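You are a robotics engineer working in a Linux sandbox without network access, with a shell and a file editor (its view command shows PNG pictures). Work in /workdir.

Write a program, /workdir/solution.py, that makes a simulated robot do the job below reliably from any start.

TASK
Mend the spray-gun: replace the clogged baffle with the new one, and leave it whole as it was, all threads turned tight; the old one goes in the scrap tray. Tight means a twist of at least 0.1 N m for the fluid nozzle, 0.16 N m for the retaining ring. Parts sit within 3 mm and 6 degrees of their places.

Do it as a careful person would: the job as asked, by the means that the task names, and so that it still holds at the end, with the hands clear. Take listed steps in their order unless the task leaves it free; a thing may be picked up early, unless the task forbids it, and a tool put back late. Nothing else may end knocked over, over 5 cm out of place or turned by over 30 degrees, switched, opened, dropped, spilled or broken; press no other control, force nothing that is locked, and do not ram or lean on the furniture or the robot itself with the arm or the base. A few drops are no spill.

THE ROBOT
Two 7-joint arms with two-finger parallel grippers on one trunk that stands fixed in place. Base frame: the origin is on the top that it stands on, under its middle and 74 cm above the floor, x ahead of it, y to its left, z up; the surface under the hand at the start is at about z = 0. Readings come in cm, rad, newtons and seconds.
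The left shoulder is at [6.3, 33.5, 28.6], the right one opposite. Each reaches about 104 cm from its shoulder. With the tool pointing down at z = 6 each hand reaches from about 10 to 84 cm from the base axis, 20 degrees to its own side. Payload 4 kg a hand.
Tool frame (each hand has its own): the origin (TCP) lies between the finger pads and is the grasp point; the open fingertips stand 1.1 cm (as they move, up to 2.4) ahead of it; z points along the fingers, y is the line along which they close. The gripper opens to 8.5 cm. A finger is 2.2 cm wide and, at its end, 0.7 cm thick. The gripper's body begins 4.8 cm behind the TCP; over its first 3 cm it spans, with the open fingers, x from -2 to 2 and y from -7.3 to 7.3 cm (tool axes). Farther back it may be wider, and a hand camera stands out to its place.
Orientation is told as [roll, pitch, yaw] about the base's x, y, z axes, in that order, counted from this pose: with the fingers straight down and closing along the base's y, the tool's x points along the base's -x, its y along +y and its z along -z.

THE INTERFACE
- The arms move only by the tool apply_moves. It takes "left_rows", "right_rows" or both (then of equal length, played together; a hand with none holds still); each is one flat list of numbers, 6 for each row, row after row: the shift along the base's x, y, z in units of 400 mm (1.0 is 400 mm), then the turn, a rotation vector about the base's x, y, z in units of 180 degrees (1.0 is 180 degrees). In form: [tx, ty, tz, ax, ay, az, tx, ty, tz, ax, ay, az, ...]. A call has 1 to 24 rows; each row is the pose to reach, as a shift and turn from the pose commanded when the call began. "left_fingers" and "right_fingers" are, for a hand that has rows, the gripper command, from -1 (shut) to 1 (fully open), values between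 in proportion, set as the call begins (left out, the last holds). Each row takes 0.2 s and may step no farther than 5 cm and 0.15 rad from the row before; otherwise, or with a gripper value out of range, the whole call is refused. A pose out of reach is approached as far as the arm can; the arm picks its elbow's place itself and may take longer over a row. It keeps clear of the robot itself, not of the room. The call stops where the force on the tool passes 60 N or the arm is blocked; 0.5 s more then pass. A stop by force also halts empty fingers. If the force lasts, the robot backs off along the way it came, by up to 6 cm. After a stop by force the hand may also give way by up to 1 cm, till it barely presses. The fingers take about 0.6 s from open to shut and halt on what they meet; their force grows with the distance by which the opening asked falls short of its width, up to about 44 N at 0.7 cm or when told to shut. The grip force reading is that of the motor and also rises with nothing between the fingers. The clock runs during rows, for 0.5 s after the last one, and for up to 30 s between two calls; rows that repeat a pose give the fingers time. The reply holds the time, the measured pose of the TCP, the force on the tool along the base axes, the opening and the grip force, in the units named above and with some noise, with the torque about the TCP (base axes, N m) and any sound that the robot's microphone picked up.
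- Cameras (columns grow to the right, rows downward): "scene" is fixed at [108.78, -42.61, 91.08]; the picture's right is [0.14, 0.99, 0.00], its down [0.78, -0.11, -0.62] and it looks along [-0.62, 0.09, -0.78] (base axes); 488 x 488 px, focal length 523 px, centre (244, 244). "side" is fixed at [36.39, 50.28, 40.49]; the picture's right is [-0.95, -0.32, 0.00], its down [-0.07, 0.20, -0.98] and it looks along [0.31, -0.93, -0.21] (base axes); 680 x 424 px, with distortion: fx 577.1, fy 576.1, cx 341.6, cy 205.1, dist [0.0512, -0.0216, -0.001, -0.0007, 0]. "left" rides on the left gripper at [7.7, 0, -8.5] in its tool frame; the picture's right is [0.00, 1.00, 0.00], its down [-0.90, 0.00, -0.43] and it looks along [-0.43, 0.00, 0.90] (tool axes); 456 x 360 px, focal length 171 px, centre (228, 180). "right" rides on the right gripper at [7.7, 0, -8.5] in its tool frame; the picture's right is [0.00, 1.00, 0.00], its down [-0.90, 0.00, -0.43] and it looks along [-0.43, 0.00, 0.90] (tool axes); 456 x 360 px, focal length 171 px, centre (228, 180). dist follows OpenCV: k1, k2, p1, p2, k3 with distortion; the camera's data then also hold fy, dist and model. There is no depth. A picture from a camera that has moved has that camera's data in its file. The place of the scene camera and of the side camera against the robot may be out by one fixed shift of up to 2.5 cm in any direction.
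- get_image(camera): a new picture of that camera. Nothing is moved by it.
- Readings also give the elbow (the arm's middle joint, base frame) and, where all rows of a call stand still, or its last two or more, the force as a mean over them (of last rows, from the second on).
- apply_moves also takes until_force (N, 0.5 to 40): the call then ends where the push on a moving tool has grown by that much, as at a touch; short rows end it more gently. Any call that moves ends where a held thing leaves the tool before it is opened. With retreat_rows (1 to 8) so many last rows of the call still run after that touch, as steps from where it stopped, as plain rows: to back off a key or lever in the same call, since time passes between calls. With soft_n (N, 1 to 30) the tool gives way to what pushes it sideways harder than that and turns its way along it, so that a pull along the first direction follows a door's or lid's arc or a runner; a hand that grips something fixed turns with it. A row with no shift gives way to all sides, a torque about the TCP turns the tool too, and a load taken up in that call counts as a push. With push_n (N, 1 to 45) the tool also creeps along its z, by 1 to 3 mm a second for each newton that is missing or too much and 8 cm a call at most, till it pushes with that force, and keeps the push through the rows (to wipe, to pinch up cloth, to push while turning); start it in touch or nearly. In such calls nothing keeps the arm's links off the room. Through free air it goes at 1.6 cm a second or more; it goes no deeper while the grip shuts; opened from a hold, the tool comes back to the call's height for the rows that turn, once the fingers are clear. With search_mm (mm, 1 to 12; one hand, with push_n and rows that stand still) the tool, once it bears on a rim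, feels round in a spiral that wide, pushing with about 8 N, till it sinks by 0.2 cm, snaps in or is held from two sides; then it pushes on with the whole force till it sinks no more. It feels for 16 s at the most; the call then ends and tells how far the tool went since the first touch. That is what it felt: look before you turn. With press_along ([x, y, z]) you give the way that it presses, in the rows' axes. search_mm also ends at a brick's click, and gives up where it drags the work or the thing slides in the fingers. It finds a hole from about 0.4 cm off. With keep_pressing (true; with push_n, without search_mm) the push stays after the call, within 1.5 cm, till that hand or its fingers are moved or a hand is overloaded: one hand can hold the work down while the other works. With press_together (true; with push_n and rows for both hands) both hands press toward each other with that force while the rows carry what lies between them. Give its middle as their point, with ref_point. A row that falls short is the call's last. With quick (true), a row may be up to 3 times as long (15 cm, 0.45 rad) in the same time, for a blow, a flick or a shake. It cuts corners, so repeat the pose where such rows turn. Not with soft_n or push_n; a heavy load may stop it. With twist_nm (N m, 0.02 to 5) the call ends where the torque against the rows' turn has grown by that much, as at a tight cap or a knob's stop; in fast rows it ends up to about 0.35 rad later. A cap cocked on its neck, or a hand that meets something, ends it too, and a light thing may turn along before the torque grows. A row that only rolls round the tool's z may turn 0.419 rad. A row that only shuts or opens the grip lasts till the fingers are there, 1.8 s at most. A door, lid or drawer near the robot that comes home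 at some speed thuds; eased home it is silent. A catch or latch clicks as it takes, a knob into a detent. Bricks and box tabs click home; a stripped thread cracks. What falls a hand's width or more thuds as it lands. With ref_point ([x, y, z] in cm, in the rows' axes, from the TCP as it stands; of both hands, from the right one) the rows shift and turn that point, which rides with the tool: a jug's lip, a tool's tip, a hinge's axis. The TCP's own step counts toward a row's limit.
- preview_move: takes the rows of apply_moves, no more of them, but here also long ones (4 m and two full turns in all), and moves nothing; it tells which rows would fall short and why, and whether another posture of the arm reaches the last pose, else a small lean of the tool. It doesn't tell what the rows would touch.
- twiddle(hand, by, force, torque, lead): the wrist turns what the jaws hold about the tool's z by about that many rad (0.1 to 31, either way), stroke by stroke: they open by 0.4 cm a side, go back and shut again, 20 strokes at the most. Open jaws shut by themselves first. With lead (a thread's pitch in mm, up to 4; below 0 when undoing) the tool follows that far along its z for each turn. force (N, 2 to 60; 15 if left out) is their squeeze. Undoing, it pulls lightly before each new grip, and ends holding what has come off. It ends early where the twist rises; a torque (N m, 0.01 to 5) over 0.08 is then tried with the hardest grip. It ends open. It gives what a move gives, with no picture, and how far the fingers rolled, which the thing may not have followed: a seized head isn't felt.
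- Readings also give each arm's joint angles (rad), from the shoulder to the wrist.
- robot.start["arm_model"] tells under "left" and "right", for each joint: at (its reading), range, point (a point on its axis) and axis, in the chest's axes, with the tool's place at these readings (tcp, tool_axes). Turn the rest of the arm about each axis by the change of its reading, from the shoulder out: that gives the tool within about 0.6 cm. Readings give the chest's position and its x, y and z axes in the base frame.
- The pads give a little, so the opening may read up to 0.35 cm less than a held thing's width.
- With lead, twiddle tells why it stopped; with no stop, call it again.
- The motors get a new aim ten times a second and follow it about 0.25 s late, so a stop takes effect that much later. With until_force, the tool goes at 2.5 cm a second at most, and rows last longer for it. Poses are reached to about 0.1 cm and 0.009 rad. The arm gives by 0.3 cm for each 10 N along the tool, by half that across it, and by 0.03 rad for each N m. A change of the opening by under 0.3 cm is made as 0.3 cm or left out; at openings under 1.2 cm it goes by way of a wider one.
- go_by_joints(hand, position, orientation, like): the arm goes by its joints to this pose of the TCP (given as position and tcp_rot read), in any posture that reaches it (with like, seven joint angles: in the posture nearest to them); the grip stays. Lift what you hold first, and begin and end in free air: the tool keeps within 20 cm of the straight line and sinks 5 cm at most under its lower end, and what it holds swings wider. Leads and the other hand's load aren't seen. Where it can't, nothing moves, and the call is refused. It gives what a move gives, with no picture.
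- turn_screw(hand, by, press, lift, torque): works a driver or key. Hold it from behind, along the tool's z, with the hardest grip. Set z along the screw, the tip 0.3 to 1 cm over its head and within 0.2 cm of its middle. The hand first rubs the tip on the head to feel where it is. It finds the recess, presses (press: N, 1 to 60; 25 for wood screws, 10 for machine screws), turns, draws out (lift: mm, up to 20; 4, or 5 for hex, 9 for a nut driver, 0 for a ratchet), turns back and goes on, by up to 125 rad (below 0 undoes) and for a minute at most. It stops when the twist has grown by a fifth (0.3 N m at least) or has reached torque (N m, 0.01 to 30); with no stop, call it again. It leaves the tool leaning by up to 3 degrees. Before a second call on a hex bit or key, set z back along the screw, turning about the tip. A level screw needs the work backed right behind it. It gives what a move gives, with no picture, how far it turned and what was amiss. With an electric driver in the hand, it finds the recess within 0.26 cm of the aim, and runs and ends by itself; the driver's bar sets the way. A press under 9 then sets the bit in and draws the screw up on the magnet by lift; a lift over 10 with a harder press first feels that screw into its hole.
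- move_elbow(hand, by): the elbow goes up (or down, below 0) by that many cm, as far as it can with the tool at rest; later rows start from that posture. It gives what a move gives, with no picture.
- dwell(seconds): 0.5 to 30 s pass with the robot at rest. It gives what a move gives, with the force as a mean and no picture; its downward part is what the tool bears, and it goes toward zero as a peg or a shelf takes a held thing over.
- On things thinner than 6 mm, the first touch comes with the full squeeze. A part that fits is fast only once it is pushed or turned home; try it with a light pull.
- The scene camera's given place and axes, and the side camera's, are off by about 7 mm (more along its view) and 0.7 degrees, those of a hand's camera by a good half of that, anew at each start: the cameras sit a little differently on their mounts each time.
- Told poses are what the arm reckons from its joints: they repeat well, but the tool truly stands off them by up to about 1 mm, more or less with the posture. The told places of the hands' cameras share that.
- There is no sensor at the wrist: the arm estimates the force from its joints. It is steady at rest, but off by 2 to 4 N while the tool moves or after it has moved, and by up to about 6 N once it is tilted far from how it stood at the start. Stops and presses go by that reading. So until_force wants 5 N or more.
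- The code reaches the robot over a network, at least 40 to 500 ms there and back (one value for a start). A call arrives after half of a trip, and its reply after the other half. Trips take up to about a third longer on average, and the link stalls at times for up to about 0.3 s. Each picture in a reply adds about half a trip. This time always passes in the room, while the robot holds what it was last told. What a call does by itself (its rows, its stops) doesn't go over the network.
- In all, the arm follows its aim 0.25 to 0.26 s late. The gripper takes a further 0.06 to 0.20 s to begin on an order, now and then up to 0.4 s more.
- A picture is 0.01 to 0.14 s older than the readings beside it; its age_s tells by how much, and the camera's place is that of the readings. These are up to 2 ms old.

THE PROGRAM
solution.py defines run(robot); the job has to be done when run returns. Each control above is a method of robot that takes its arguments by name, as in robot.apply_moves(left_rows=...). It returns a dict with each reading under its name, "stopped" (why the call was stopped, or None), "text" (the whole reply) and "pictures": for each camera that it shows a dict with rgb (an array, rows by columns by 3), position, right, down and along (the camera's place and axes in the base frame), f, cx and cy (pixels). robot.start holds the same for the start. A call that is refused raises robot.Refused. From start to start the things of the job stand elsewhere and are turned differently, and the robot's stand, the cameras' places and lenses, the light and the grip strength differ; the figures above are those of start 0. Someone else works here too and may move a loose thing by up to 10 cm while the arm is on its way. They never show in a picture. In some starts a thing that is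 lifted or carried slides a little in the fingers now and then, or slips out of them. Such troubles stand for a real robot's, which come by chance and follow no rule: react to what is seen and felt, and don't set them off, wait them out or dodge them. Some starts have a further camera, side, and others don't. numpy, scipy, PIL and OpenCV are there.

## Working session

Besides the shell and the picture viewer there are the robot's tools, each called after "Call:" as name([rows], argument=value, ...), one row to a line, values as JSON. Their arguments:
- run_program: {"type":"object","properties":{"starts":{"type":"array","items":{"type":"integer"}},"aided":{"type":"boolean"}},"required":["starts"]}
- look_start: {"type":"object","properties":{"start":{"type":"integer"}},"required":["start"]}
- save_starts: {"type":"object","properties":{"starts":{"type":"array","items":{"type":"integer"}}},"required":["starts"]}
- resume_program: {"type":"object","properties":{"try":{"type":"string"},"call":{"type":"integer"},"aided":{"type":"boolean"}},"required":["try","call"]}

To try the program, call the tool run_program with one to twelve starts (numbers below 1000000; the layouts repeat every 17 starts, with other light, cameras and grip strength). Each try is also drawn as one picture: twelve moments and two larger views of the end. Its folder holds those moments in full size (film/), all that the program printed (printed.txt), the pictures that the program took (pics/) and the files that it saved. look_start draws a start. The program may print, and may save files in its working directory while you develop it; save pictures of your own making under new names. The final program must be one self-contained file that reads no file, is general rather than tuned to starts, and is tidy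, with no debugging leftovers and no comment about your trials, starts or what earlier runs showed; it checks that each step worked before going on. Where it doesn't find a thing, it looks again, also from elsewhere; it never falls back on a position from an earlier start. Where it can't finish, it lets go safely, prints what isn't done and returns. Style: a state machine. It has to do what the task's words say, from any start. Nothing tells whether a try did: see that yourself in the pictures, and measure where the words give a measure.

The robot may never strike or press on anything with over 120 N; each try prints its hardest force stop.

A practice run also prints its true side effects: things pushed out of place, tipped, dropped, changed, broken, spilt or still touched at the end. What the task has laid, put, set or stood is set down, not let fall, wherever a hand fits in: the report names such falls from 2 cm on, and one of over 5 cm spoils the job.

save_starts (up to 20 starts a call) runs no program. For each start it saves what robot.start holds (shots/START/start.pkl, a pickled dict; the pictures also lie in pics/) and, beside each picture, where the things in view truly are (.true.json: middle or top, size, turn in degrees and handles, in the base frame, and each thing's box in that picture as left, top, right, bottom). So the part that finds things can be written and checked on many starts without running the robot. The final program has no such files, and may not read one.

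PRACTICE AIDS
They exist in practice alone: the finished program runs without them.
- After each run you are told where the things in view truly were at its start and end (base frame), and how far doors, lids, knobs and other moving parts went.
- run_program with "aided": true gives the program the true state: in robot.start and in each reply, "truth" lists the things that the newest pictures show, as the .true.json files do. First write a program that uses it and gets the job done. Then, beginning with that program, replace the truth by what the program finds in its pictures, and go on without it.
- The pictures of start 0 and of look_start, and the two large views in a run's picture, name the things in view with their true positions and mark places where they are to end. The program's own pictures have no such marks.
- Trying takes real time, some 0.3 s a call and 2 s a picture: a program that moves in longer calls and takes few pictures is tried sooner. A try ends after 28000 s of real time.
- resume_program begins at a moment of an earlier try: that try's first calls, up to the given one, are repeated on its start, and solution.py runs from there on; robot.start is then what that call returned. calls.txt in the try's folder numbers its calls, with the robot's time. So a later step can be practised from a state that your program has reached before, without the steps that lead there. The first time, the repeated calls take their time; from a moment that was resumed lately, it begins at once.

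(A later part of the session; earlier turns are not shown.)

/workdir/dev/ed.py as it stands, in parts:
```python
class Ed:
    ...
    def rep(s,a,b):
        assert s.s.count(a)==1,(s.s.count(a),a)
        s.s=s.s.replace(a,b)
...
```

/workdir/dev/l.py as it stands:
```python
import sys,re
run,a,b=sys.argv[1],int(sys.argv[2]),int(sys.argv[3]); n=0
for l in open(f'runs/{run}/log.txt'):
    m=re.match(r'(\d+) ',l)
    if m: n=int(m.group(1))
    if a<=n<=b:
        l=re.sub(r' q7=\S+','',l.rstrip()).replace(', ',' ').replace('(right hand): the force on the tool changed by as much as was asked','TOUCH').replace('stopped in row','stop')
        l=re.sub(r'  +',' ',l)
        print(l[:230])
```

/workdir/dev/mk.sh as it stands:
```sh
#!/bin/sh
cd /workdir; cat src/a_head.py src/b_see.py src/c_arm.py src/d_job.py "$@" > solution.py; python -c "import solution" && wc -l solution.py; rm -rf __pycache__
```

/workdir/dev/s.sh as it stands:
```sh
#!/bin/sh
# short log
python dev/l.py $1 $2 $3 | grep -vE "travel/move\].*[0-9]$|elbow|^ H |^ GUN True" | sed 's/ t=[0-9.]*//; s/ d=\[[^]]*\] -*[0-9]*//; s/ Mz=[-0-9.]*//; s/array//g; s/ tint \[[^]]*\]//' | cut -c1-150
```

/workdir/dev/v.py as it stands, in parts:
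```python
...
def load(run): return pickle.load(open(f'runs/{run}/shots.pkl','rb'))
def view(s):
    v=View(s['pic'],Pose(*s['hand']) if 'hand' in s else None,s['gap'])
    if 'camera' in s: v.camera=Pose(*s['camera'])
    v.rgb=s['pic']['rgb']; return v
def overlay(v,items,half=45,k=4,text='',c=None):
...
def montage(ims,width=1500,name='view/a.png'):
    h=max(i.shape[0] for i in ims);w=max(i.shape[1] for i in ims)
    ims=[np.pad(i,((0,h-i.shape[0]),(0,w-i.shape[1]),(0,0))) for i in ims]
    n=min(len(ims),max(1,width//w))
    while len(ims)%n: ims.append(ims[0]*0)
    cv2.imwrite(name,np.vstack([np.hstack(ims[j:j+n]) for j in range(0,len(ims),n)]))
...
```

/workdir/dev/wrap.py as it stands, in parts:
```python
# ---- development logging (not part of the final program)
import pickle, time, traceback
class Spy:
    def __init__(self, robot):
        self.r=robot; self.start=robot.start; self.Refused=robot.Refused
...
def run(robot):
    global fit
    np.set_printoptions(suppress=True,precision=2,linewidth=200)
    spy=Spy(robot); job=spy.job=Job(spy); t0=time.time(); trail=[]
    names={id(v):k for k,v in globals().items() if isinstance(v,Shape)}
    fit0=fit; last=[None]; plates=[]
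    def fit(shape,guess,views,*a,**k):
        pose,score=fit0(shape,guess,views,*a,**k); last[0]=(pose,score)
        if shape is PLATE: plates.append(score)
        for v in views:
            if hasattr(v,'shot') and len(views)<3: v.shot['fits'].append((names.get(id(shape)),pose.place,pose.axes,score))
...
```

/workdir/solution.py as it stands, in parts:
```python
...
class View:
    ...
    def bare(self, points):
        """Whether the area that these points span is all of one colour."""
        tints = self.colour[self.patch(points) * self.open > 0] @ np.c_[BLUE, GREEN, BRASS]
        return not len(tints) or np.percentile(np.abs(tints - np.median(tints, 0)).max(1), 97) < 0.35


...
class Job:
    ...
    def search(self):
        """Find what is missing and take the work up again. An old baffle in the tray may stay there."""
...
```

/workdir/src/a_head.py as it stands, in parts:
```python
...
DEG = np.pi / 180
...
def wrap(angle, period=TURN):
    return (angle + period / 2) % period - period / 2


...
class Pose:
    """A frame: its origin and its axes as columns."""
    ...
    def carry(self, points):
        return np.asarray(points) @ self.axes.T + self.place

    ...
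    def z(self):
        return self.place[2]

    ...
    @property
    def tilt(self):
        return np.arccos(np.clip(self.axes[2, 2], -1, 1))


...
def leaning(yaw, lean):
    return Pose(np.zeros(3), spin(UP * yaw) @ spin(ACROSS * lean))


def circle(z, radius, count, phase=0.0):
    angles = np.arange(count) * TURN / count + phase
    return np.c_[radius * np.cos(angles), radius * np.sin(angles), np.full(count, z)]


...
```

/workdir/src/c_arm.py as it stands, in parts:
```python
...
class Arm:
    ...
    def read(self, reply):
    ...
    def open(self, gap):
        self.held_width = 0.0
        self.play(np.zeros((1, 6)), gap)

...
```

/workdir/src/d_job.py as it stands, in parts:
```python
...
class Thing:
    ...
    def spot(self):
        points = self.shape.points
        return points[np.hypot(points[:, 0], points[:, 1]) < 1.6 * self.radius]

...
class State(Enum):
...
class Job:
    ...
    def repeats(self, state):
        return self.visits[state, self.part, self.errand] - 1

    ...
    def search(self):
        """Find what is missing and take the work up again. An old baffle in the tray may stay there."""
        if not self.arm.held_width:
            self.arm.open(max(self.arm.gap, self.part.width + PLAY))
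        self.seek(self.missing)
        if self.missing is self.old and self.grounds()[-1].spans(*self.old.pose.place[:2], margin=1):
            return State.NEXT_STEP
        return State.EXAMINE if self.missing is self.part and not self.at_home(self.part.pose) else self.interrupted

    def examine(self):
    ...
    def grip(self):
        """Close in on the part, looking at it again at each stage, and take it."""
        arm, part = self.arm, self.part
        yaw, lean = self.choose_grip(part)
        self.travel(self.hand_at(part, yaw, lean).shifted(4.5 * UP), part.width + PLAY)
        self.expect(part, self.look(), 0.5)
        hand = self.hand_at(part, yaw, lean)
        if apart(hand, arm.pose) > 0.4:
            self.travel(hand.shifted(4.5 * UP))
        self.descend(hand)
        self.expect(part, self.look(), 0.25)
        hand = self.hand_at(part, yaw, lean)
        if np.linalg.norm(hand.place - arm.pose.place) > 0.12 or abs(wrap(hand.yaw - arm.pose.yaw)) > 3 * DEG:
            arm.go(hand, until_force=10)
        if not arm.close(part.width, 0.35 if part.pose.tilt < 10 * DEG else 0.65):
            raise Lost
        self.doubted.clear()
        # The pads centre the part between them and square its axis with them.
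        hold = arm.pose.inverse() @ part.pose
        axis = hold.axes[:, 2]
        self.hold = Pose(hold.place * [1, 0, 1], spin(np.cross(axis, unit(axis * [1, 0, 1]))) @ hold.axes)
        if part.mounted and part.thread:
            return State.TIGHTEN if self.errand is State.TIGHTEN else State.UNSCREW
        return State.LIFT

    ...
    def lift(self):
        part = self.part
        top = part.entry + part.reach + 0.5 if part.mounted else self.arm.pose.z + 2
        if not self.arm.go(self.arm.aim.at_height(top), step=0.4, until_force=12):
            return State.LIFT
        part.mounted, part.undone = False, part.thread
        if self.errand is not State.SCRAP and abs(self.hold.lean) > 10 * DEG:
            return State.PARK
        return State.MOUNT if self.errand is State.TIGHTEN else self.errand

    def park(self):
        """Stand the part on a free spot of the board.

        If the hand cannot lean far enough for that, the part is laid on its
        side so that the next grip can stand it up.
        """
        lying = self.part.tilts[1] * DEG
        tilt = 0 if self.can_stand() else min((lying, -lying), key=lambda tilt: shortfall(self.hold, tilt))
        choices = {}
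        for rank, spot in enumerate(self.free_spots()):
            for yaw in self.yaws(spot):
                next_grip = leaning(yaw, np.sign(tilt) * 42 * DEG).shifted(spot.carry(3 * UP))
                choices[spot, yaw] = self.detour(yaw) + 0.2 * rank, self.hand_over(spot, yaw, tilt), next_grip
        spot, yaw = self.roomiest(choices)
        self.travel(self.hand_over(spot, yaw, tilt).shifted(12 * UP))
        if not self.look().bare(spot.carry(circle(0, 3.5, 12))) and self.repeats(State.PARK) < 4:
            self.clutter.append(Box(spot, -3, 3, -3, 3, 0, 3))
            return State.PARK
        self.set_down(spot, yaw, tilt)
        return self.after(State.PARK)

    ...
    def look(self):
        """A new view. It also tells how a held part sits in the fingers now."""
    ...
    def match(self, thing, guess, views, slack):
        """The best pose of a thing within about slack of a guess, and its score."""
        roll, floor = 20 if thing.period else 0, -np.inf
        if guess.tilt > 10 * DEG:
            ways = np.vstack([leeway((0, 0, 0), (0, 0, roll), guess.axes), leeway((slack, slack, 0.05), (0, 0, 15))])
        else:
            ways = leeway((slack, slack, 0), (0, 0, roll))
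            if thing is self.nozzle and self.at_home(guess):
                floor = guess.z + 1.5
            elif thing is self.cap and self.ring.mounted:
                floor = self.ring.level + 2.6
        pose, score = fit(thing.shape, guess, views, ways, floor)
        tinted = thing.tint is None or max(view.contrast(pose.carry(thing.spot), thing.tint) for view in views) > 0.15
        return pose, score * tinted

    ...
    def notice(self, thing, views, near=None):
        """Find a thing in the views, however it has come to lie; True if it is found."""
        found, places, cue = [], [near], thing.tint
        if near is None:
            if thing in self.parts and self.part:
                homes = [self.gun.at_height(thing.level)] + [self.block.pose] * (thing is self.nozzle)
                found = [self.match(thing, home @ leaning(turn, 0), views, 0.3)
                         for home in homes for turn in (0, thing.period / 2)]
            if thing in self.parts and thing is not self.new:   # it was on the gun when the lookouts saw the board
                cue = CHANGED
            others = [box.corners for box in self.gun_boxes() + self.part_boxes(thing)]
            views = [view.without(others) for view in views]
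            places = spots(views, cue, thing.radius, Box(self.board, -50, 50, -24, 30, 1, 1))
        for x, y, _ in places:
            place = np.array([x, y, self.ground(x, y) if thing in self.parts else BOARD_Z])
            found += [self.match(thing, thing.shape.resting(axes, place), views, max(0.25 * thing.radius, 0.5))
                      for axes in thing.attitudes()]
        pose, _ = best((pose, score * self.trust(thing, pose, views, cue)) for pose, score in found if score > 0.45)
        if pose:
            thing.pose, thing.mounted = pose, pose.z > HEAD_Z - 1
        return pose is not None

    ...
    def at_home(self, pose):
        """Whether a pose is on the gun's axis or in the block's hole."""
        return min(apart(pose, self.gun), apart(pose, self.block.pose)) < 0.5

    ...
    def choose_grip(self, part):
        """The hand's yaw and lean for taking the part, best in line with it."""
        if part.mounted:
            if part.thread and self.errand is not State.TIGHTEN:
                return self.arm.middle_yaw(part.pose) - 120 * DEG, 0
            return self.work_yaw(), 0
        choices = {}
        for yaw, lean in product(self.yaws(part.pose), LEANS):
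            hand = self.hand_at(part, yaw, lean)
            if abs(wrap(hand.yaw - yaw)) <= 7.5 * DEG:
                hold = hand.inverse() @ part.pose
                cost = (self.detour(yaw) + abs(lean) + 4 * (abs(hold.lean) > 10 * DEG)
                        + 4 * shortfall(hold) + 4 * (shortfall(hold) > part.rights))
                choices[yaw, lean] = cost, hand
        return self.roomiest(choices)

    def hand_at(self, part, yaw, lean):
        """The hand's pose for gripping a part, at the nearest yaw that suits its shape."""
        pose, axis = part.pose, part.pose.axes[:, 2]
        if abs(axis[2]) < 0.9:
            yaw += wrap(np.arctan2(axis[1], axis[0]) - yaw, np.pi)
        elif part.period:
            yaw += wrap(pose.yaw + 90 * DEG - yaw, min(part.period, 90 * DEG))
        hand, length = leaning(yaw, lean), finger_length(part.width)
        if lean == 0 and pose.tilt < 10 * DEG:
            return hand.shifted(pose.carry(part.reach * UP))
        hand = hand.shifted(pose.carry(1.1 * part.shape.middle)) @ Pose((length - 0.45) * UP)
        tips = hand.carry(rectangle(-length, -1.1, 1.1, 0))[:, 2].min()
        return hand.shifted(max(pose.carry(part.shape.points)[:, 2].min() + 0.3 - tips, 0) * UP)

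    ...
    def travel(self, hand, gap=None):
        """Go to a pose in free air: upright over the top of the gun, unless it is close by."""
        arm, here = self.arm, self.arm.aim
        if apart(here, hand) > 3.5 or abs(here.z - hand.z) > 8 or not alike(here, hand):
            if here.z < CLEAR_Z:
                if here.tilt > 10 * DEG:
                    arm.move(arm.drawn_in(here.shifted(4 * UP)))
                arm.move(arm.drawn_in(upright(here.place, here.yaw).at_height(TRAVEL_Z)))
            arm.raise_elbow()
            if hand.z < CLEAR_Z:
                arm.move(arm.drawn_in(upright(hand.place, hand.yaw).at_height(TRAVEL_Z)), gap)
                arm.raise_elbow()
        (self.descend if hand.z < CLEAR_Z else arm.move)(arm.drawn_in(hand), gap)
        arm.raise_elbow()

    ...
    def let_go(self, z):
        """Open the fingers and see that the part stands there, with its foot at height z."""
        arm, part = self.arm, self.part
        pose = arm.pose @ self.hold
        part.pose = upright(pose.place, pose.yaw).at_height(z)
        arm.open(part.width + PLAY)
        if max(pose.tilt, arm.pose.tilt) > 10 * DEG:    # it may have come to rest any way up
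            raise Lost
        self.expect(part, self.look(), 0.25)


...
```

```bash
cd /workdir && grep -c "leant" runs/021*/log.txt | tr '\n' ' '; grep -c "MOVED leaflet" runs/021*/log.txt | cut -d: -f2 | tr '\n' ' '; echo; python - <<'EOF'
import glob,re
for f in sorted(glob.glob('runs/021_start*/log.txt')):
    out=[];prev=None;mx=(0,)
    for l in open(f):
        m=re.match(r'(\d+) (\S+).*sw=(-?\d+)',l)
        if not m: continue
        sw=int(m.group(3))
        if m.group(2)=='elbow': out.append(f"{prev}>{sw}")
        elif abs(sw)>abs(mx[0]) and int(m.group(1))>7: mx=(sw,m.group(1),m.group(2))
        prev=sw
    print(f[14:-8],mx,*out[:14])
EOF
grep -h "descend.*stopped" runs/021*/log.txt | sed 's/ t=[0-9.]*//; s/stopped in row/stop/' | cut -c1-170; dev/s.sh 021_start45 104 128 | grep -v " pic " | cut -c1-125
```

```text
runs/021_start29/log.txt:0 runs/021_start31/log.txt:0 runs/021_start32/log.txt:0 runs/021_start34/log.txt:0 runs/021_start38/log.txt:0 runs/021_start39/log.txt:0 runs/021_start40/log.txt:0 runs/021_start41/log.txt:0 runs/021_start44/log.txt:0 runs/021_start45/log.txt:0 0 0 0 0 0 0 0 0 0 0 
29 (-65, '105', '[unscrew/wind/roll]') 22>17 -19>-13 63>62 57>9 35>7 -23>-9 59>17 22>17 18>6 -26>-13 -19>-12 -27>-11 20>14 19>12
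31 (73, '31', '[unscrew/wind/roll]') -25>-20 -25>-12 58>14 -20>-16 50>15 30>11 -19>-12 19>19 19>19 -21>-13 24>2 -18>-12 -25>-19 -19>-13
32 (67, '212', '[tighten/wind/roll]') -24>-20 -26>-13 62>15 -18>-12 32>16 21>14 -25>-13 23>10 32>8 -22>-16 21>14 26>11 66>5 -19>-6
34 (66, '107', '[unscrew/wind/roll]') -19>-11 60>1 -34>-17 52>15 39>10 18>18 18>9 -28>-17
38 (66, '79', '[unscrew/wind/roll]') 23>2 -22>-6 -18>-12 57>11 -19>-13 37>14 26>13 -19>-12 19>4 -27>-26 -26>-26 -27>-25 -27>-20 -28>-18
39 (70, '34', '[unscrew/wind/roll]') -65>-7 31>19 18>10 -31>-11 53>15 -20>-15 32>16 -23>-18 -33>-16 -19>-13 26>15 -36>-11 69>5 22>15
40 (65, '89', '[unscrew/wind/roll]') 32>9 19>12 24>5 -19>-13 -26>-15 58>15 37>15 19>13
41 (66, '399', '[park/travel/move]') 21>18 31>6 -33>-17 62>12 54>9 35>12 -29>-3 25>10 -24>-7 -20>-13 25>10 26>12 60>3 23>8
44 (73, '231', '[tighten/wind/roll]') 33>13 22>19 31>10 19>14 59>7 -19>-13 60>12 39>12 20>15 18>14 21>5 -20>-15 -27>-12
45 (65, '33', '[unscrew/wind/roll]') 27>14 25>11 22>15 -22>-17 58>12 -18>-12 37>16 63>9 23>11 21>6 -22>-10 23>11
229 [grip/descend] d=[-0.14  0.06 -4.49] 2 p=[42.81, -24.78, 4.78] e=[  0.1  55.9 121. ] F=[0.0, 2.3, 1.4] Mz=-0.11 gap=3.27 sw=-14 q7=-2.831 stop 6 (right hand): the for
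237 [grip/descend] d=[-0.02  0.02 -4.46] -1 p=[42.94, -25.02, 5.01] e=[ -0.3 -42.5 -59.7] F=[-1.0, 1.9, 0.6] Mz=-0.03 gap=3.27 sw=14 q7=0.218 stop 6 (right hand): the for
246 [grip/descend] d=[ 0.03 -0.04 -4.52] 1 p=[42.8, -24.89, 4.81] e=[  0.   56.2 120.7] F=[-2.4, 1.0, -1.1] Mz=0.13 gap=3.27 sw=-13 q7=-2.845 stop 6 (right hand): the for
254 [grip/descend] d=[-0.07  0.01 -4.45] -1 p=[42.94, -25.08, 5.05] e=[ -0.1 -42.2 -59.6] F=[-2.2, 0.9, 0.6] Mz=0.01 gap=3.33 sw=14 q7=0.209 stop 6 (right hand): the forc
264 [grip/descend] d=[-0.01 -0.01 -4.52] 1 p=[42.77, -24.81, 4.78] e=[  0.1  56.1 121.4] F=[-1.2, 1.5, 0.5] Mz=0.07 gap=3.27 sw=-11 q7=-2.873 stop 6 (right hand): the for
272 [grip/descend] d=[ 0.03  0.01 -4.52] -1 p=[42.94, -25.1, 5.03] e=[ -0.3 -42.5 -59.1] F=[-0.6, 0.7, 1.7] Mz=0.05 gap=3.27 sw=16 q7=0.201 stop 6 (right hand): the force
281 [grip/descend] d=[-0.04 -0.02 -4.52] 2 p=[42.74, -24.81, 4.82] e=[ -0.1  56.3 121.4] F=[-2.4, 1.7, 0.7] Mz=0.16 gap=3.27 sw=-14 q7=-2.848 stop 6 (right hand): the for
289 [grip/descend] d=[ 0.01 -0.   -4.48] -0 p=[43.89, -26.01, 5.13] e=[  0.1  19.9 125. ] F=[-0.8, -0.4, 1.7] Mz=0.04 gap=3.33 sw=-4 q7=-2.03 stop 6 (right hand): the for
104 [<module>] p=[54.07 -37.13 20.87] e=[ 0.2 -0.2 -75.2] F=[-1.3 -0.5 0.7] gap=8.04 sw=38
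105 [move] p=[54.04 -37.11 25.92] e=[ 0.3 -0.2 -75.2] F=[-1.5 -0.6 0.7] gap=8.04 sw=37
106 [<module>] p=[54.05 -37.1 25.88] e=[ 0.2 -0.2 -75.2] F=[-1.4 -0.6 0.6] gap=0.0 sw=37
== GRIP fluid nozzle
 SIGHT fluid nozzle True score 0.83 [ 54.1 -37.11 15.79] yaw -163.9 tilt 0 true [54.1 -37.1 15.8] yaw -160.0 tilt 0
111 [grip/descend] p=[54.08 -37.15 18.2] e=[-0.1 0.1 46.1] F=[-2.0 0.1 0.1] gap=3.27 sw=-14
 SIGHT fluid nozzle True score 1.00 [ 54.09 -37.12 15.79] yaw -161.3 tilt 0 true [54.1 -37.1 15.8] yaw -160.0 tilt 0
113 [grip/close] p=[54.07 -37.13 18.21] e=[-0.1 0.1 46.1] F=[-2.7 0.4 0.4] gap=1.68 sw=-14
 MOVED fluid nozzle [54.1 -37.1 15.8] -160.0 -> [54.1 -37.1 15.8] -163.0 tilt 0
== UNSCREW fluid nozzle
114 [unscrew/wind/roll] p=[54.06 -37.12 18.31] e=[ 0.2 0. -133.5] F=[-3.4 -1.9 1.3] gap=1.68 sw=60
115 [unscrew/comes_off] p=[54.06 -37.12 18.32] e=[ -0.1 0. -133.8] F=[-2.3 -0.9 -0.1] gap=1.68 sw=60 stop 6 TOUCH; the
116 [unscrew/comes_off] p=[54.06 -37.12 18.32] e=[ -0.1 0. -133.8] F=[-1.8 -0.9 0.9] gap=1.68 sw=60
== UNSCREW fluid nozzle
117 [unscrew/wind/open] p=[54.11 -37.08 18.32] e=[ -0.1 0. -133.8] F=[-1.1 -2.0 1.2] gap=3.24 sw=60
118 [unscrew/wind/roll] p=[54.15 -37.05 18.38] e=[ -0.1 0.3 106. ] F=[-0.2 -1.0 0.8] gap=3.24 sw=-3
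119 [unscrew/wind/close] p=[54.09 -37.08 18.35] e=[ 0.1 0.3 106.1] F=[-2.7 -1.1 1.5] gap=1.68 sw=-3
120 [unscrew/wind/roll] p=[54.07 -37.08 18.45] e=[ 0.2 0.2 -73.5] F=[-3.8 1.0 1.4] gap=1.68 sw=64
121 [unscrew/comes_off] p=[54.08 -37.07 18.45] e=[ 0. 0.2 -73.8] F=[-2.6 -0.3 -0.2] gap=1.68 sw=64 stop 6 TOUCH; the
122 [unscrew/comes_off] p=[54.08 -37.08 18.45] e=[ 0. 0.3 -73.8] F=[-2.7 1.7 1.0] gap=1.68 sw=64
== UNSCREW fluid nozzle
123 [unscrew/wind/open] p=[54.11 -37.19 18.44] e=[ -0.1 -0.2 -73.8] F=[-1.5 0.2 1.1] gap=3.24 sw=63
124 [unscrew/wind/roll] p=[54.08 -37.07 18.47] e=[ 0.1 -0.4 106. ] F=[-2.0 -1.2 0.9] gap=3.24 sw=-34
125 [unscrew/wind/close] p=[54.09 -37.11 18.47] e=[ 0.1 -0.3 106. ] F=[-1.2 -1.2 0.9] gap=1.65 sw=-33
126 [unscrew/wind/roll] p=[54.14 -37.16 18.52] e=[ -0.2 0. -73.9] F=[-2.4 -2.9 0.8] gap=1.68 sw=63
127 [unscrew/comes_off] p=[54.11 -37.16 19.48] e=[ -0.2 0. -73.9] F=[-1.9 -0.6 0.4] gap=1.68 sw=63
== LIFT fluid nozzle
128 [lift] p=[54.11 -37.17 20.18] e=[ -0.2 0. -73.9] F=[-1.7 -1.8 -0.2] gap=1.68 sw=63
== REST fluid nozzle
```

```bash
cd /workdir && python - <<'EOF'
exec(open('dev/v.py').read().split("if __name__")[0])
ims=[]
for run in ('021_start32','021_start41'):
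    for i,s in enumerate(load(run)):
        if s['tag'].startswith('PARK ret') and i>30: ims.append(overlay(view(s),[],180,0.8,f'{run[9:]}:{i}'))
montage(ims)
EOF
```

```text
(no output)
```

View /workdir/view/a.png

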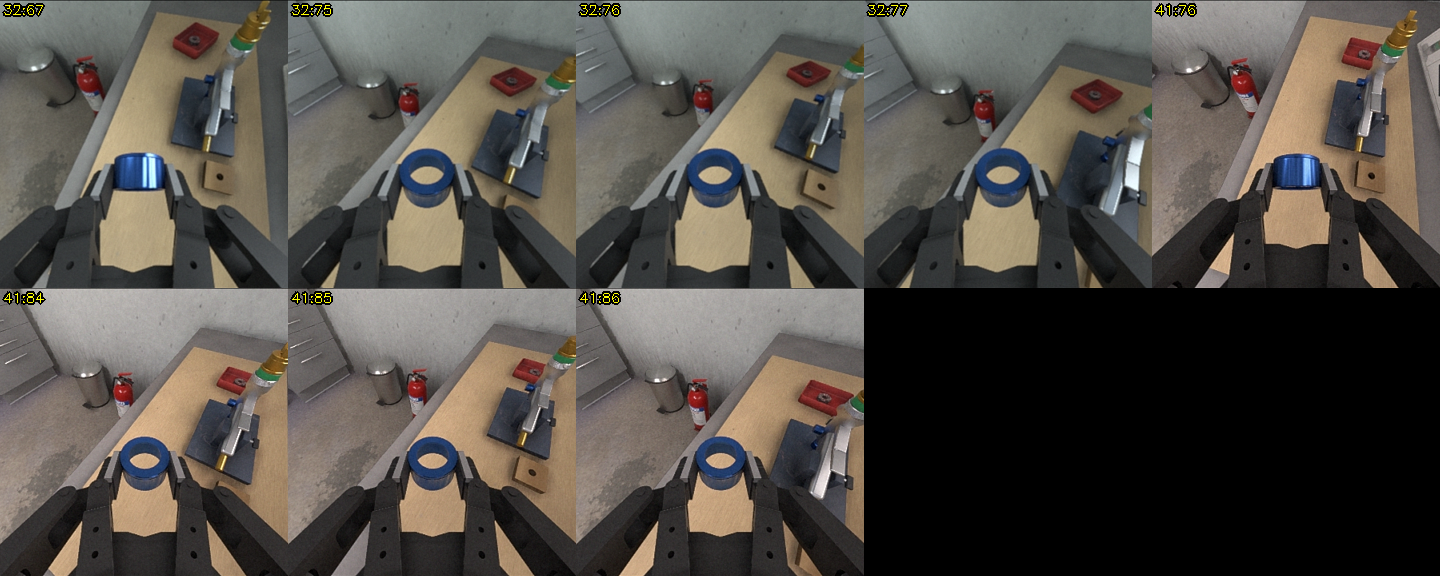

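```bash
cd /workdir && cat > /tmp/e8.py <<'EOF'
exec(open('/workdir/dev/ed.py').read())
with Ed('src/d_job.py') as e:
    e.rep('''        if not self.look().bare(spot.carry(circle(0, 3.5, 12))) and self.repeats(State.PARK) < 4:
''','''        bare = self.look().bare(spot.carry(circle(0, 3.5, 12)))
        if not bare and self.arm.pose.erect and self.repeats(State.PARK) < 4:
''')
    e.rep("self.match(thing, home @ leaning(turn, 0), views, 0.3)","self.match(thing, home @ leaning(turn, 0), views, 0.35 * thing.radius)")
    e.rep('''        return State.EXAMINE if self.missing is self.part and not self.at_home(self.part.pose) else self.interrupted
''','''        astray = self.missing is self.part and not (self.part.mounted or self.at_home(self.part.pose))
        return State.EXAMINE if astray else self.interrupted
''')
    e.rep("0.35 if part.pose.tilt < 10 * DEG else 0.65","0.35 if part.pose.erect else 0.65")
    e.rep("if self.errand is not State.SCRAP and abs(self.hold.lean) > 10 * DEG:","if self.errand is not State.SCRAP and not self.hold.erect:")
    e.rep("        if guess.tilt > 10 * DEG:","        if not guess.erect:")
    e.rep("4 * (abs(hold.lean) > 10 * DEG)","4 * (not hold.erect)")
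    e.rep("if lean == 0 and pose.tilt < 10 * DEG:","if hand.erect and pose.erect:")
    e.rep("if here.tilt > 10 * DEG:","if not here.erect:")
    e.rep("if max(pose.tilt, arm.pose.tilt) > 10 * DEG:    #","if not (pose.erect and arm.pose.erect):     #")
with Ed('src/a_head.py') as e:
    e.rep('''    def tilt(self):
        return np.arccos(np.clip(self.axes[2, 2], -1, 1))
''','''    def erect(self):
        return self.axes[2, 2] > np.cos(10 * DEG)
''')
with Ed('dev/wrap.py') as e:
    e.rep("import pickle, time, traceback\n","import pickle, time, traceback\nPose.tilt=property(lambda s:np.arccos(np.clip(s.axes[2,2],-1,1)))\n")
with Ed('dev/v.py') as e:
    e.rep("np.set_printoptions","Pose.tilt=property(lambda s:np.arccos(np.clip(s.axes[2,2],-1,1)))\nnp.set_printoptions")
with Ed('dev/smoke.py') as e:
    e.rep("J=[]; ","S.Pose.tilt=property(lambda s:np.arccos(np.clip(s.axes[2,2],-1,1)))\nJ=[]; ")
EOF
python /tmp/e8.py; dev/mk.sh; grep -n "\.tilt\b" solution.py; awk 'length>120{print FILENAME": "FNR}' solution.py; python -m pyflakes solution.py 2>&1 | head; (timeout 550 python dev/smoke.py > /tmp/a.txt 2>&1 & timeout 550 python dev/smoke.py drop > /tmp/b.txt 2>&1; wait); tail -n 5 /tmp/a.txt /tmp/b.txt; python - <<'EOF'
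import ast,re
s=open('/workdir/solution.py').read(); t=ast.parse(s)
names={n.name for n in ast.walk(t) if isinstance(n,(ast.FunctionDef,ast.ClassDef))}|{n.id for n in ast.walk(t) if isinstance(n,ast.Name)}|{n.attr for n in ast.walk(t) if isinstance(n,ast.Attribute) and isinstance(n.ctx,ast.Store)}|{a.asname or a.name for n in ast.walk(t) if isinstance(n,(ast.Import,ast.ImportFrom)) for a in n.names}
print([n for n in names if len(re.findall(r'\b'+n+r'\b',s))<2])
EOF
cp -r src src_022
```

```text
1348 solution.py
python3.13: No module named pyflakes
==> /tmp/a.txt <==
Done: the new baffle is in, both threads are tight and the old baffle is in the tray.

==> /tmp/b.txt <==
Done: the new baffle is in, both threads are tight and the old baffle is in the tray.
['align', 'getattr', 'lift', 'search', 'tuple', 'staticmethod', 'str', 'find_gun', 'inspect', '__matmul__', 'next_step', 'object', 'super', 'examine', 'unscrew']
```

Call:
run_program(starts=[100,101,102,103,104,105,106,107,108,109])

```text
start 100: the program ran to its end; ended at 560 s after 288 calls; force stops 0; side effects: none; picture: runs/022_start100/film.png
truly, at the start (base frame, cm): new baffle middle [64.9, -31.8, 1.7], turned 54.0 degrees; air cap middle [54.1, -37.1, 16.8], turned 135.0 degrees; retaining ring middle [54.1, -37.1, 14.7], turned 135.0 degrees; gun scrap top [72.1, -47.7, 1.6], turned -73.0 degrees; leaflet middle [32.3, -55.2, 13.3], turned 132.0 degrees; clamped spray gun middle [51.2, -34.2, 7.7], turned 135.0 degrees; spray gun work board middle [55.5, -33.6, 1.3], turned 135.0 degrees
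truly, at the end (base frame, cm): new baffle middle [54.0, -37.1, 14.7], turned 47.0 degrees; air cap middle [54.1, -37.1, 16.8], turned 135.0 degrees; retaining ring middle [54.1, -37.1, 14.7], turned 124.0 degrees; clogged baffle middle [72.3, -47.8, 2.1], turned 105.0 degrees; gun scrap top [72.1, -47.7, 1.6], turned -73.0 degrees; clamped spray gun middle [51.2, -34.2, 7.7], turned 135.0 degrees; spray gun work board middle [55.5, -33.6, 1.3], turned 135.0 degrees; leaflet middle [32.3, -55.2, 13.3], turned 132.0 degrees; scrap tray middle [72.1, -47.7, 2.5], turned -73.0 degrees
Done: the new baffle is in, both threads are tight and the old baffle is in the tray.

start 101: the program ran to its end; ended at 561 s after 287 calls; force stops 0; side effects: none; picture: runs/022_start101/film.png
truly, at the start (base frame, cm): new baffle middle [72.9, -35.7, 1.7], turned 64.0 degrees; air cap middle [54.1, -37.1, 16.8], turned 135.0 degrees; retaining ring middle [54.1, -37.1, 14.7], turned 135.0 degrees; gun scrap top [70.2, -53.0, 1.6], turned 46.0 degrees; leaflet middle [37.6, -61.6, 13.3], turned 125.0 degrees; clamped spray gun middle [51.2, -34.2, 7.7], turned 135.0 degrees
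truly, at the end (base frame, cm): new baffle middle [54.3, -37.2, 14.7], turned 44.0 degrees; air cap middle [54.3, -37.2, 16.8], turned 135.0 degrees; retaining ring middle [54.3, -37.1, 14.7], turned 123.0 degrees; clogged baffle middle [70.4, -53.3, 2.1], turned 45.0 degrees; gun scrap top [70.3, -53.0, 1.6], turned 46.0 degrees; clamped spray gun middle [51.4, -34.2, 7.7], turned 135.0 degrees; spray gun work board middle [55.6, -33.6, 1.3], turned 135.0 degrees; leaflet middle [37.6, -61.6, 13.3], turned 125.0 degrees; scrap tray middle [70.3, -53.0, 2.5], turned 46.0 degrees
Done: the new baffle is in, both threads are tight and the old baffle is in the tray.

start 102: the program ran to its end; ended at 684 s after 297 calls; force stops 0; side effects: none; picture: runs/022_start102/film.png
truly, at the start (base frame, cm): new baffle middle [66.9, -32.8, 1.7], turned -32.0 degrees; air cap middle [54.1, -37.1, 16.8], turned 135.0 degrees; retaining ring middle [54.1, -37.1, 14.7], turned 135.0 degrees; gun scrap top [70.3, -51.6, 1.6], turned 164.0 degrees; leaflet middle [41.7, -63.9, 13.3], turned 135.0 degrees
truly, at the end (base frame, cm): new baffle middle [54.0, -37.1, 14.7], turned -46.0 degrees; air cap middle [54.0, -37.1, 16.8], turned 133.0 degrees; retaining ring middle [54.0, -37.1, 14.7], turned 124.0 degrees; clogged baffle middle [70.5, -51.5, 2.1], turned 165.0 degrees; gun scrap top [70.3, -51.6, 1.6], turned 164.0 degrees; clamped spray gun middle [51.1, -34.2, 7.7], turned 135.0 degrees; spray gun work board middle [55.5, -33.6, 1.3], turned 135.0 degrees; scrap tray middle [70.3, -51.6, 2.5], turned 164.0 degrees; leaflet middle [41.7, -63.9, 13.3], turned 135.0 degrees
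Done: the new baffle is in, both threads are tight and the old baffle is in the tray.

start 103: the program ran to its end; ended at 558 s after 289 calls; force stops 0; side effects: none; picture: runs/022_start103/film.png
truly, at the start (base frame, cm): new baffle middle [71.4, -38.4, 1.7], turned 161.0 degrees; air cap middle [54.1, -37.1, 16.8], turned 135.0 degrees; retaining ring middle [54.1, -37.1, 14.7], turned 135.0 degrees; gun scrap top [63.8, -50.5, 1.6], turned 133.0 degrees; leaflet middle [33.8, -51.0, 13.3], turned 134.0 degrees; clamped spray gun middle [51.2, -34.2, 7.7], turned 135.0 degrees; spray gun work board middle [55.5, -33.6, 1.3], turned 135.0 degrees
truly, at the end (base frame, cm): new baffle middle [54.3, -37.0, 14.7], turned 64.0 degrees; air cap middle [54.3, -37.1, 16.8], turned 134.0 degrees; retaining ring middle [54.3, -37.1, 14.7], turned 123.0 degrees; clogged baffle middle [63.8, -50.7, 2.1], turned 135.0 degrees; gun scrap top [63.8, -50.5, 1.6], turned 133.0 degrees; clamped spray gun middle [51.3, -34.2, 7.7], turned 135.0 degrees; spray gun work board middle [55.6, -33.6, 1.3], turned 135.0 degrees; leaflet middle [33.8, -51.0, 13.3], turned 134.0 degrees; scrap tray middle [63.8, -50.5, 2.5], turned 133.0 degrees
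Done: the new baffle is in, both threads are tight and the old baffle is in the tray.

start 104: the program ran to its end; ended at 575 s after 295 calls; force stops 0; side effects: none; picture: runs/022_start104/film.png
truly, at the start (base frame, cm): new baffle middle [66.1, -33.9, 1.7], turned 16.0 degrees; air cap middle [54.1, -37.1, 16.8], turned 135.0 degrees; retaining ring middle [54.1, -37.1, 14.7], turned 135.0 degrees; gun scrap top [67.9, -57.2, 1.6], turned 135.0 degrees; leaflet middle [39.3, -61.3, 13.3], turned 140.0 degrees; clamped spray gun middle [51.2, -34.2, 7.7], turned 135.0 degrees; spray gun work board middle [55.5, -33.6, 1.3], turned 135.0 degrees
truly, at the end (base frame, cm): new baffle middle [54.1, -37.0, 14.7], turned -24.0 degrees; air cap middle [54.1, -37.1, 16.8], turned 136.0 degrees; retaining ring middle [54.2, -37.1, 14.7], turned 122.0 degrees; clogged baffle middle [68.1, -57.3, 2.1], turned 135.0 degrees; gun scrap top [67.9, -57.2, 1.6], turned 135.0 degrees; clamped spray gun middle [51.2, -34.1, 7.7], turned 135.0 degrees; spray gun work board middle [55.5, -33.5, 1.3], turned 135.0 degrees; leaflet middle [39.3, -61.3, 13.3], turned 140.0 degrees; scrap tray middle [67.9, -57.2, 2.5], turned 135.0 degrees
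Done: the new baffle is in, both threads are tight and the old baffle is in the tray.

start 105: the program ran to its end; ended at 601 s after 315 calls; force stops 0; side effects: none; picture: runs/022_start105/film.png
truly, at the start (base frame, cm): new baffle middle [72.6, -37.0, 1.7], turned -102.0 degrees; air cap middle [54.1, -37.1, 16.8], turned 135.0 degrees; retaining ring middle [54.1, -37.1, 14.7], turned 135.0 degrees; gun scrap top [72.4, -53.1, 1.6], turned 67.0 degrees; leaflet middle [32.8, -53.9, 13.3], turned 136.0 degrees; clamped spray gun middle [51.2, -34.2, 7.7], turned 135.0 degrees; spray gun work board middle [55.5, -33.6, 1.3], turned 135.0 degrees
truly, at the end (base frame, cm): new baffle middle [54.1, -37.2, 14.7], turned -82.0 degrees; air cap middle [54.2, -37.3, 16.8], turned 133.0 degrees; retaining ring middle [54.2, -37.2, 14.7], turned 123.0 degrees; clogged baffle middle [72.5, -53.3, 2.1], turned 75.0 degrees; gun scrap top [72.4, -53.1, 1.6], turned 67.0 degrees; clamped spray gun middle [51.3, -34.3, 7.7], turned 135.0 degrees; spray gun work board middle [55.5, -33.6, 1.3], turned 135.0 degrees; leaflet middle [32.8, -53.9, 13.3], turned 136.0 degrees; scrap tray middle [72.4, -53.1, 2.5], turned 67.0 degrees
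Done: the new baffle is in, both threads are tight and the old baffle is in the tray.

start 106: the program ran to its end; ended at 884 s after 381 calls; force stops 0; side effects: none; picture: runs/022_start106/film.png
truly, at the start (base frame, cm): new baffle middle [64.4, -45.4, 1.7], turned -156.0 degrees; air cap middle [54.1, -37.1, 16.8], turned 135.0 degrees; retaining ring middle [54.1, -37.1, 14.7], turned 135.0 degrees; gun scrap top [74.1, -51.0, 1.6], turned -143.0 degrees; leaflet middle [36.7, -55.7, 13.3], turned 132.0 degrees; clamped spray gun middle [51.2, -34.2, 7.7], turned 135.0 degrees
truly, at the end (base frame, cm): new baffle middle [54.1, -37.1, 14.7], turned 158.0 degrees; air cap middle [54.2, -37.1, 16.8], turned 134.0 degrees; retaining ring middle [54.2, -37.1, 14.7], turned 123.0 degrees; clogged baffle middle [74.3, -51.1, 2.1], turned -150.0 degrees; gun scrap top [74.1, -51.0, 1.6], turned -143.0 degrees; clamped spray gun middle [51.2, -34.2, 7.7], turned 135.0 degrees; spray gun work board middle [55.5, -33.6, 1.3], turned 135.0 degrees; leaflet middle [36.7, -55.7, 13.3], turned 132.0 degrees; scrap tray middle [74.1, -51.0, 2.5], turned -143.0 degrees
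Done: the new baffle is in, both threads are tight and the old baffle is in the tray.

start 107: the program ran to its end; ended at 702 s after 331 calls; force stops 0; side effects: none; picture: runs/022_start107/film.png
truly, at the start (base frame, cm): new baffle middle [76.7, -46.5, 1.7], turned -14.0 degrees; air cap middle [57.6, -40.6, 16.8], turned 135.0 degrees; retaining ring middle [57.6, -40.6, 14.7], turned 135.0 degrees; gun scrap top [67.2, -52.4, 1.6], turned 58.0 degrees; leaflet middle [41.0, -66.8, 13.3], turned 144.0 degrees; clamped spray gun middle [54.7, -37.7, 7.7], turned 135.0 degrees
truly, at the end (base frame, cm): new baffle middle [57.6, -40.7, 14.7], turned -47.0 degrees; air cap middle [57.6, -40.7, 16.8], turned 134.0 degrees; retaining ring middle [57.6, -40.7, 14.7], turned 125.0 degrees; clogged baffle middle [67.4, -52.6, 2.1], turned 49.0 degrees; gun scrap top [67.2, -52.4, 1.6], turned 58.0 degrees; clamped spray gun middle [54.7, -37.7, 7.7], turned 135.0 degrees; spray gun work board middle [59.0, -37.1, 1.3], turned 135.0 degrees; scrap tray middle [67.2, -52.4, 2.5], turned 58.0 degrees; leaflet middle [41.0, -66.8, 13.3], turned 144.0 degrees
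Done: the new baffle is in, both threads are tight and the old baffle is in the tray.

start 108: the program ran to its end; ended at 665 s after 291 calls; force stops 0; side effects: none; picture: runs/022_start108/film.png
truly, at the start (base frame, cm): new baffle middle [64.9, -44.5, 1.7], turned 109.0 degrees; air cap middle [54.1, -37.1, 16.8], turned 135.0 degrees; retaining ring middle [54.1, -37.1, 14.7], turned 135.0 degrees; gun scrap top [75.0, -51.1, 1.6], turned -57.0 degrees; leaflet middle [34.6, -54.1, 13.3], turned 130.0 degrees; clamped spray gun middle [51.2, -34.2, 7.7], turned 135.0 degrees; spray gun work board middle [55.5, -33.6, 1.3], turned 135.0 degrees
truly, at the end (base frame, cm): new baffle middle [54.3, -37.1, 14.7], turned -166.0 degrees; air cap middle [54.3, -37.1, 16.8], turned 135.0 degrees; retaining ring middle [54.3, -37.1, 14.7], turned 122.0 degrees; clogged baffle middle [75.1, -51.4, 2.1], turned 121.0 degrees; gun scrap top [75.1, -51.1, 1.6], turned -57.0 degrees; clamped spray gun middle [51.4, -34.2, 7.7], turned 135.0 degrees; spray gun work board middle [55.6, -33.6, 1.3], turned 135.0 degrees; leaflet middle [34.6, -54.1, 13.3], turned 130.0 degrees; scrap tray middle [75.1, -51.1, 2.5], turned -57.0 degrees
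Done: the new baffle is in, both threads are tight and the old baffle is in the tray.

start 109: the program ran to its end; ended at 648 s after 312 calls; force stops 0; side effects: none; picture: runs/022_start109/film.png
truly, at the start (base frame, cm): new baffle middle [72.8, -37.6, 1.7], turned 1.0 degrees; air cap middle [54.1, -37.1, 16.8], turned 135.0 degrees; retaining ring middle [54.1, -37.1, 14.7], turned 135.0 degrees; gun scrap top [66.1, -48.9, 1.6], turned -142.0 degrees; leaflet middle [41.0, -63.2, 13.3], turned 140.0 degrees; clamped spray gun middle [51.2, -34.2, 7.7], turned 135.0 degrees; spray gun work board middle [55.5, -33.6, 1.3], turned 135.0 degrees; scrap tray middle [66.1, -48.9, 2.5], turned -142.0 degrees
truly, at the end (base frame, cm): new baffle middle [54.1, -37.0, 14.7], turned -22.0 degrees; air cap middle [54.1, -37.0, 16.8], turned -45.0 degrees; retaining ring middle [54.1, -37.1, 14.7], turned 123.0 degrees; clogged baffle middle [66.2, -49.1, 2.1], turned 45.0 degrees; gun scrap top [66.1, -48.9, 1.6], turned -142.0 degrees; clamped spray gun middle [51.2, -34.2, 7.7], turned 135.0 degrees; spray gun work board middle [55.5, -33.6, 1.3], turned 135.0 degrees; scrap tray middle [66.1, -48.9, 2.5], turned -142.0 degrees; leaflet middle [41.0, -63.2, 13.3], turned 140.0 degrees
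Done: the new baffle is in, both threads are tight and the old baffle is in the tray.
```

```bash
cd /workdir && cp solution.py good_022.py; grep -il "crack" runs/0*/log.txt | head; python - <<'EOF'
import glob,re
import numpy as np
for f in sorted(glob.glob('runs/019_start*/log.txt')+glob.glob('runs/021_start*/log.txt')):
    t=open(f).read(); out=[]
    for name in('fluid nozzle','retaining ring'):
        m=re.search(r'== TIGHTEN '+name+r'(.*?)== NEXT',t,re.S)
        if not m: continue
        rows=re.findall(r'\] -[34] p=.*?Mz=(\S+).*?\n\s+H .*? yaw \S+ (\S+) at',m.group(1))
        out.append(' '.join(f"{float(y):.0f}:{float(z):.2f}" for z,y in rows[-(16 if '019_start36' in f and name[0]=='f' else 5):]))
    if out: print(f[5:-8],*out,sep=' | ')
EOF
```

```text
019_start28 | 131:0.17 128:0.17 125:0.21 121:0.28 118:0.43 | 123:0.30 123:0.53 123:0.38 123:0.09 123:0.58
019_start30 | 130:0.19 127:0.36 123:0.39 120:0.34 118:0.62 | 134:0.31 130:0.54 127:0.44 123:0.51 123:0.67
019_start33 | 120:0.12 117:0.17 114:0.32 111:0.32 109:0.55 | 136:0.19 132:0.23 129:0.29 125:0.31 124:0.63
019_start35 | 126:0.18 124:0.28 120:0.35 117:0.35 114:0.46 | 137:0.24 133:0.40 130:0.42 127:0.34 124:0.61
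019_start36 | 140:-0.09 137:-0.04 133:-0.07 130:-0.08 126:-0.09 123:-0.16 119:-0.06 116:-0.08 113:0.01 109:0.07 106:0.07 103:0.18 100:0.30 97:0.33 95:0.32 92:0.37 | 135:0.06 132:0.09 128:0.09 125:0.07 123:0.47
019_start37 | 122:0.07 119:-0.03 116:0.22 113:0.30 110:0.34 | 123:0.28 123:0.18 123:-0.18 123:0.29 123:0.76
021_start29 | -51:0.15 -54:0.17 -57:0.25 -60:0.27 -63:0.36 | -164:0.14 -167:0.21 -170:0.19 -174:0.24 -176:0.76
021_start31 | 131:0.07 128:0.13 124:0.13 121:0.22 119:0.36 | -165:0.28 -168:0.17 -172:0.17 -175:0.31 -178:0.56
021_start32 | 125:0.28 122:0.36 119:0.40 116:0.35 113:0.48 | 60:0.43 57:0.51 53:0.58 50:0.48 49:1.08
021_start34 | 116:0.06 113:0.13 110:0.31 108:0.25 105:0.35 | -166:0.17 -169:0.25 -173:0.24 -176:0.12 -176:0.48
021_start38 | 126:0.13 123:0.12 120:0.07 117:0.21 114:0.39 | 135:0.14 131:0.17 128:0.19 125:0.15 122:0.56
021_start39 | 131:0.37 127:0.19 124:0.19 120:0.32 117:0.43 | 32:0.57 32:0.48 32:0.36 32:0.38 32:0.73
021_start41 | 121:0.16 119:0.18 116:0.30 113:0.31 112:0.38 | 66:0.20 62:0.20 62:0.29 62:0.47 62:0.76
021_start44 | 132:0.10 129:0.13 126:-0.08 124:0.25 121:0.45 | 161:0.02 159:0.19 158:0.19 154:0.34 152:0.66
```

```bash
cd /workdir && cat > dev/p.py <<'EOF'
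import sys,glob,cv2,numpy as np,json
# contact sheet of the pictures round each search in clean runs
ims=[]
for run in sys.argv[1:]:
    F=sorted(glob.glob(f'runs/{run}/pics/*_right.png')); z=[json.load(open(f[:-3]+'json'))['position'][2] for f in F]
    idx=[i for i in range(12,len(F)) if z[i]>38 and z[i-1]<38]
    print(run,len(F),idx)
    for i in idx:
        for j in (i-2,i-1,i+1,i+4,i+6):
            if j<len(F):
                im=cv2.resize(cv2.imread(F[j])[20:320,78:378],(250,250),interpolation=cv2.INTER_AREA); cv2.putText(im,f"{run[9:]} {F[j].split('/')[-1][:3]}",(3,14),0,.5,(0,255,255),1); ims.append(im)
            else: ims.append(ims[-1]*0)
if ims: cv2.imwrite('view/a.png',np.vstack([np.hstack(ims[j:j+5]) for j in range(0,len(ims),5)]))
EOF
python dev/p.py $(ls runs | grep ^022)
```

```text
022_start100 52 []
022_start101 52 []
022_start102 52 []
022_start103 52 []
022_start104 52 []
022_start105 52 []
022_start106 79 [17, 25, 30, 61]
022_start107 60 [31]
022_start108 52 []
022_start109 58 [40]
```

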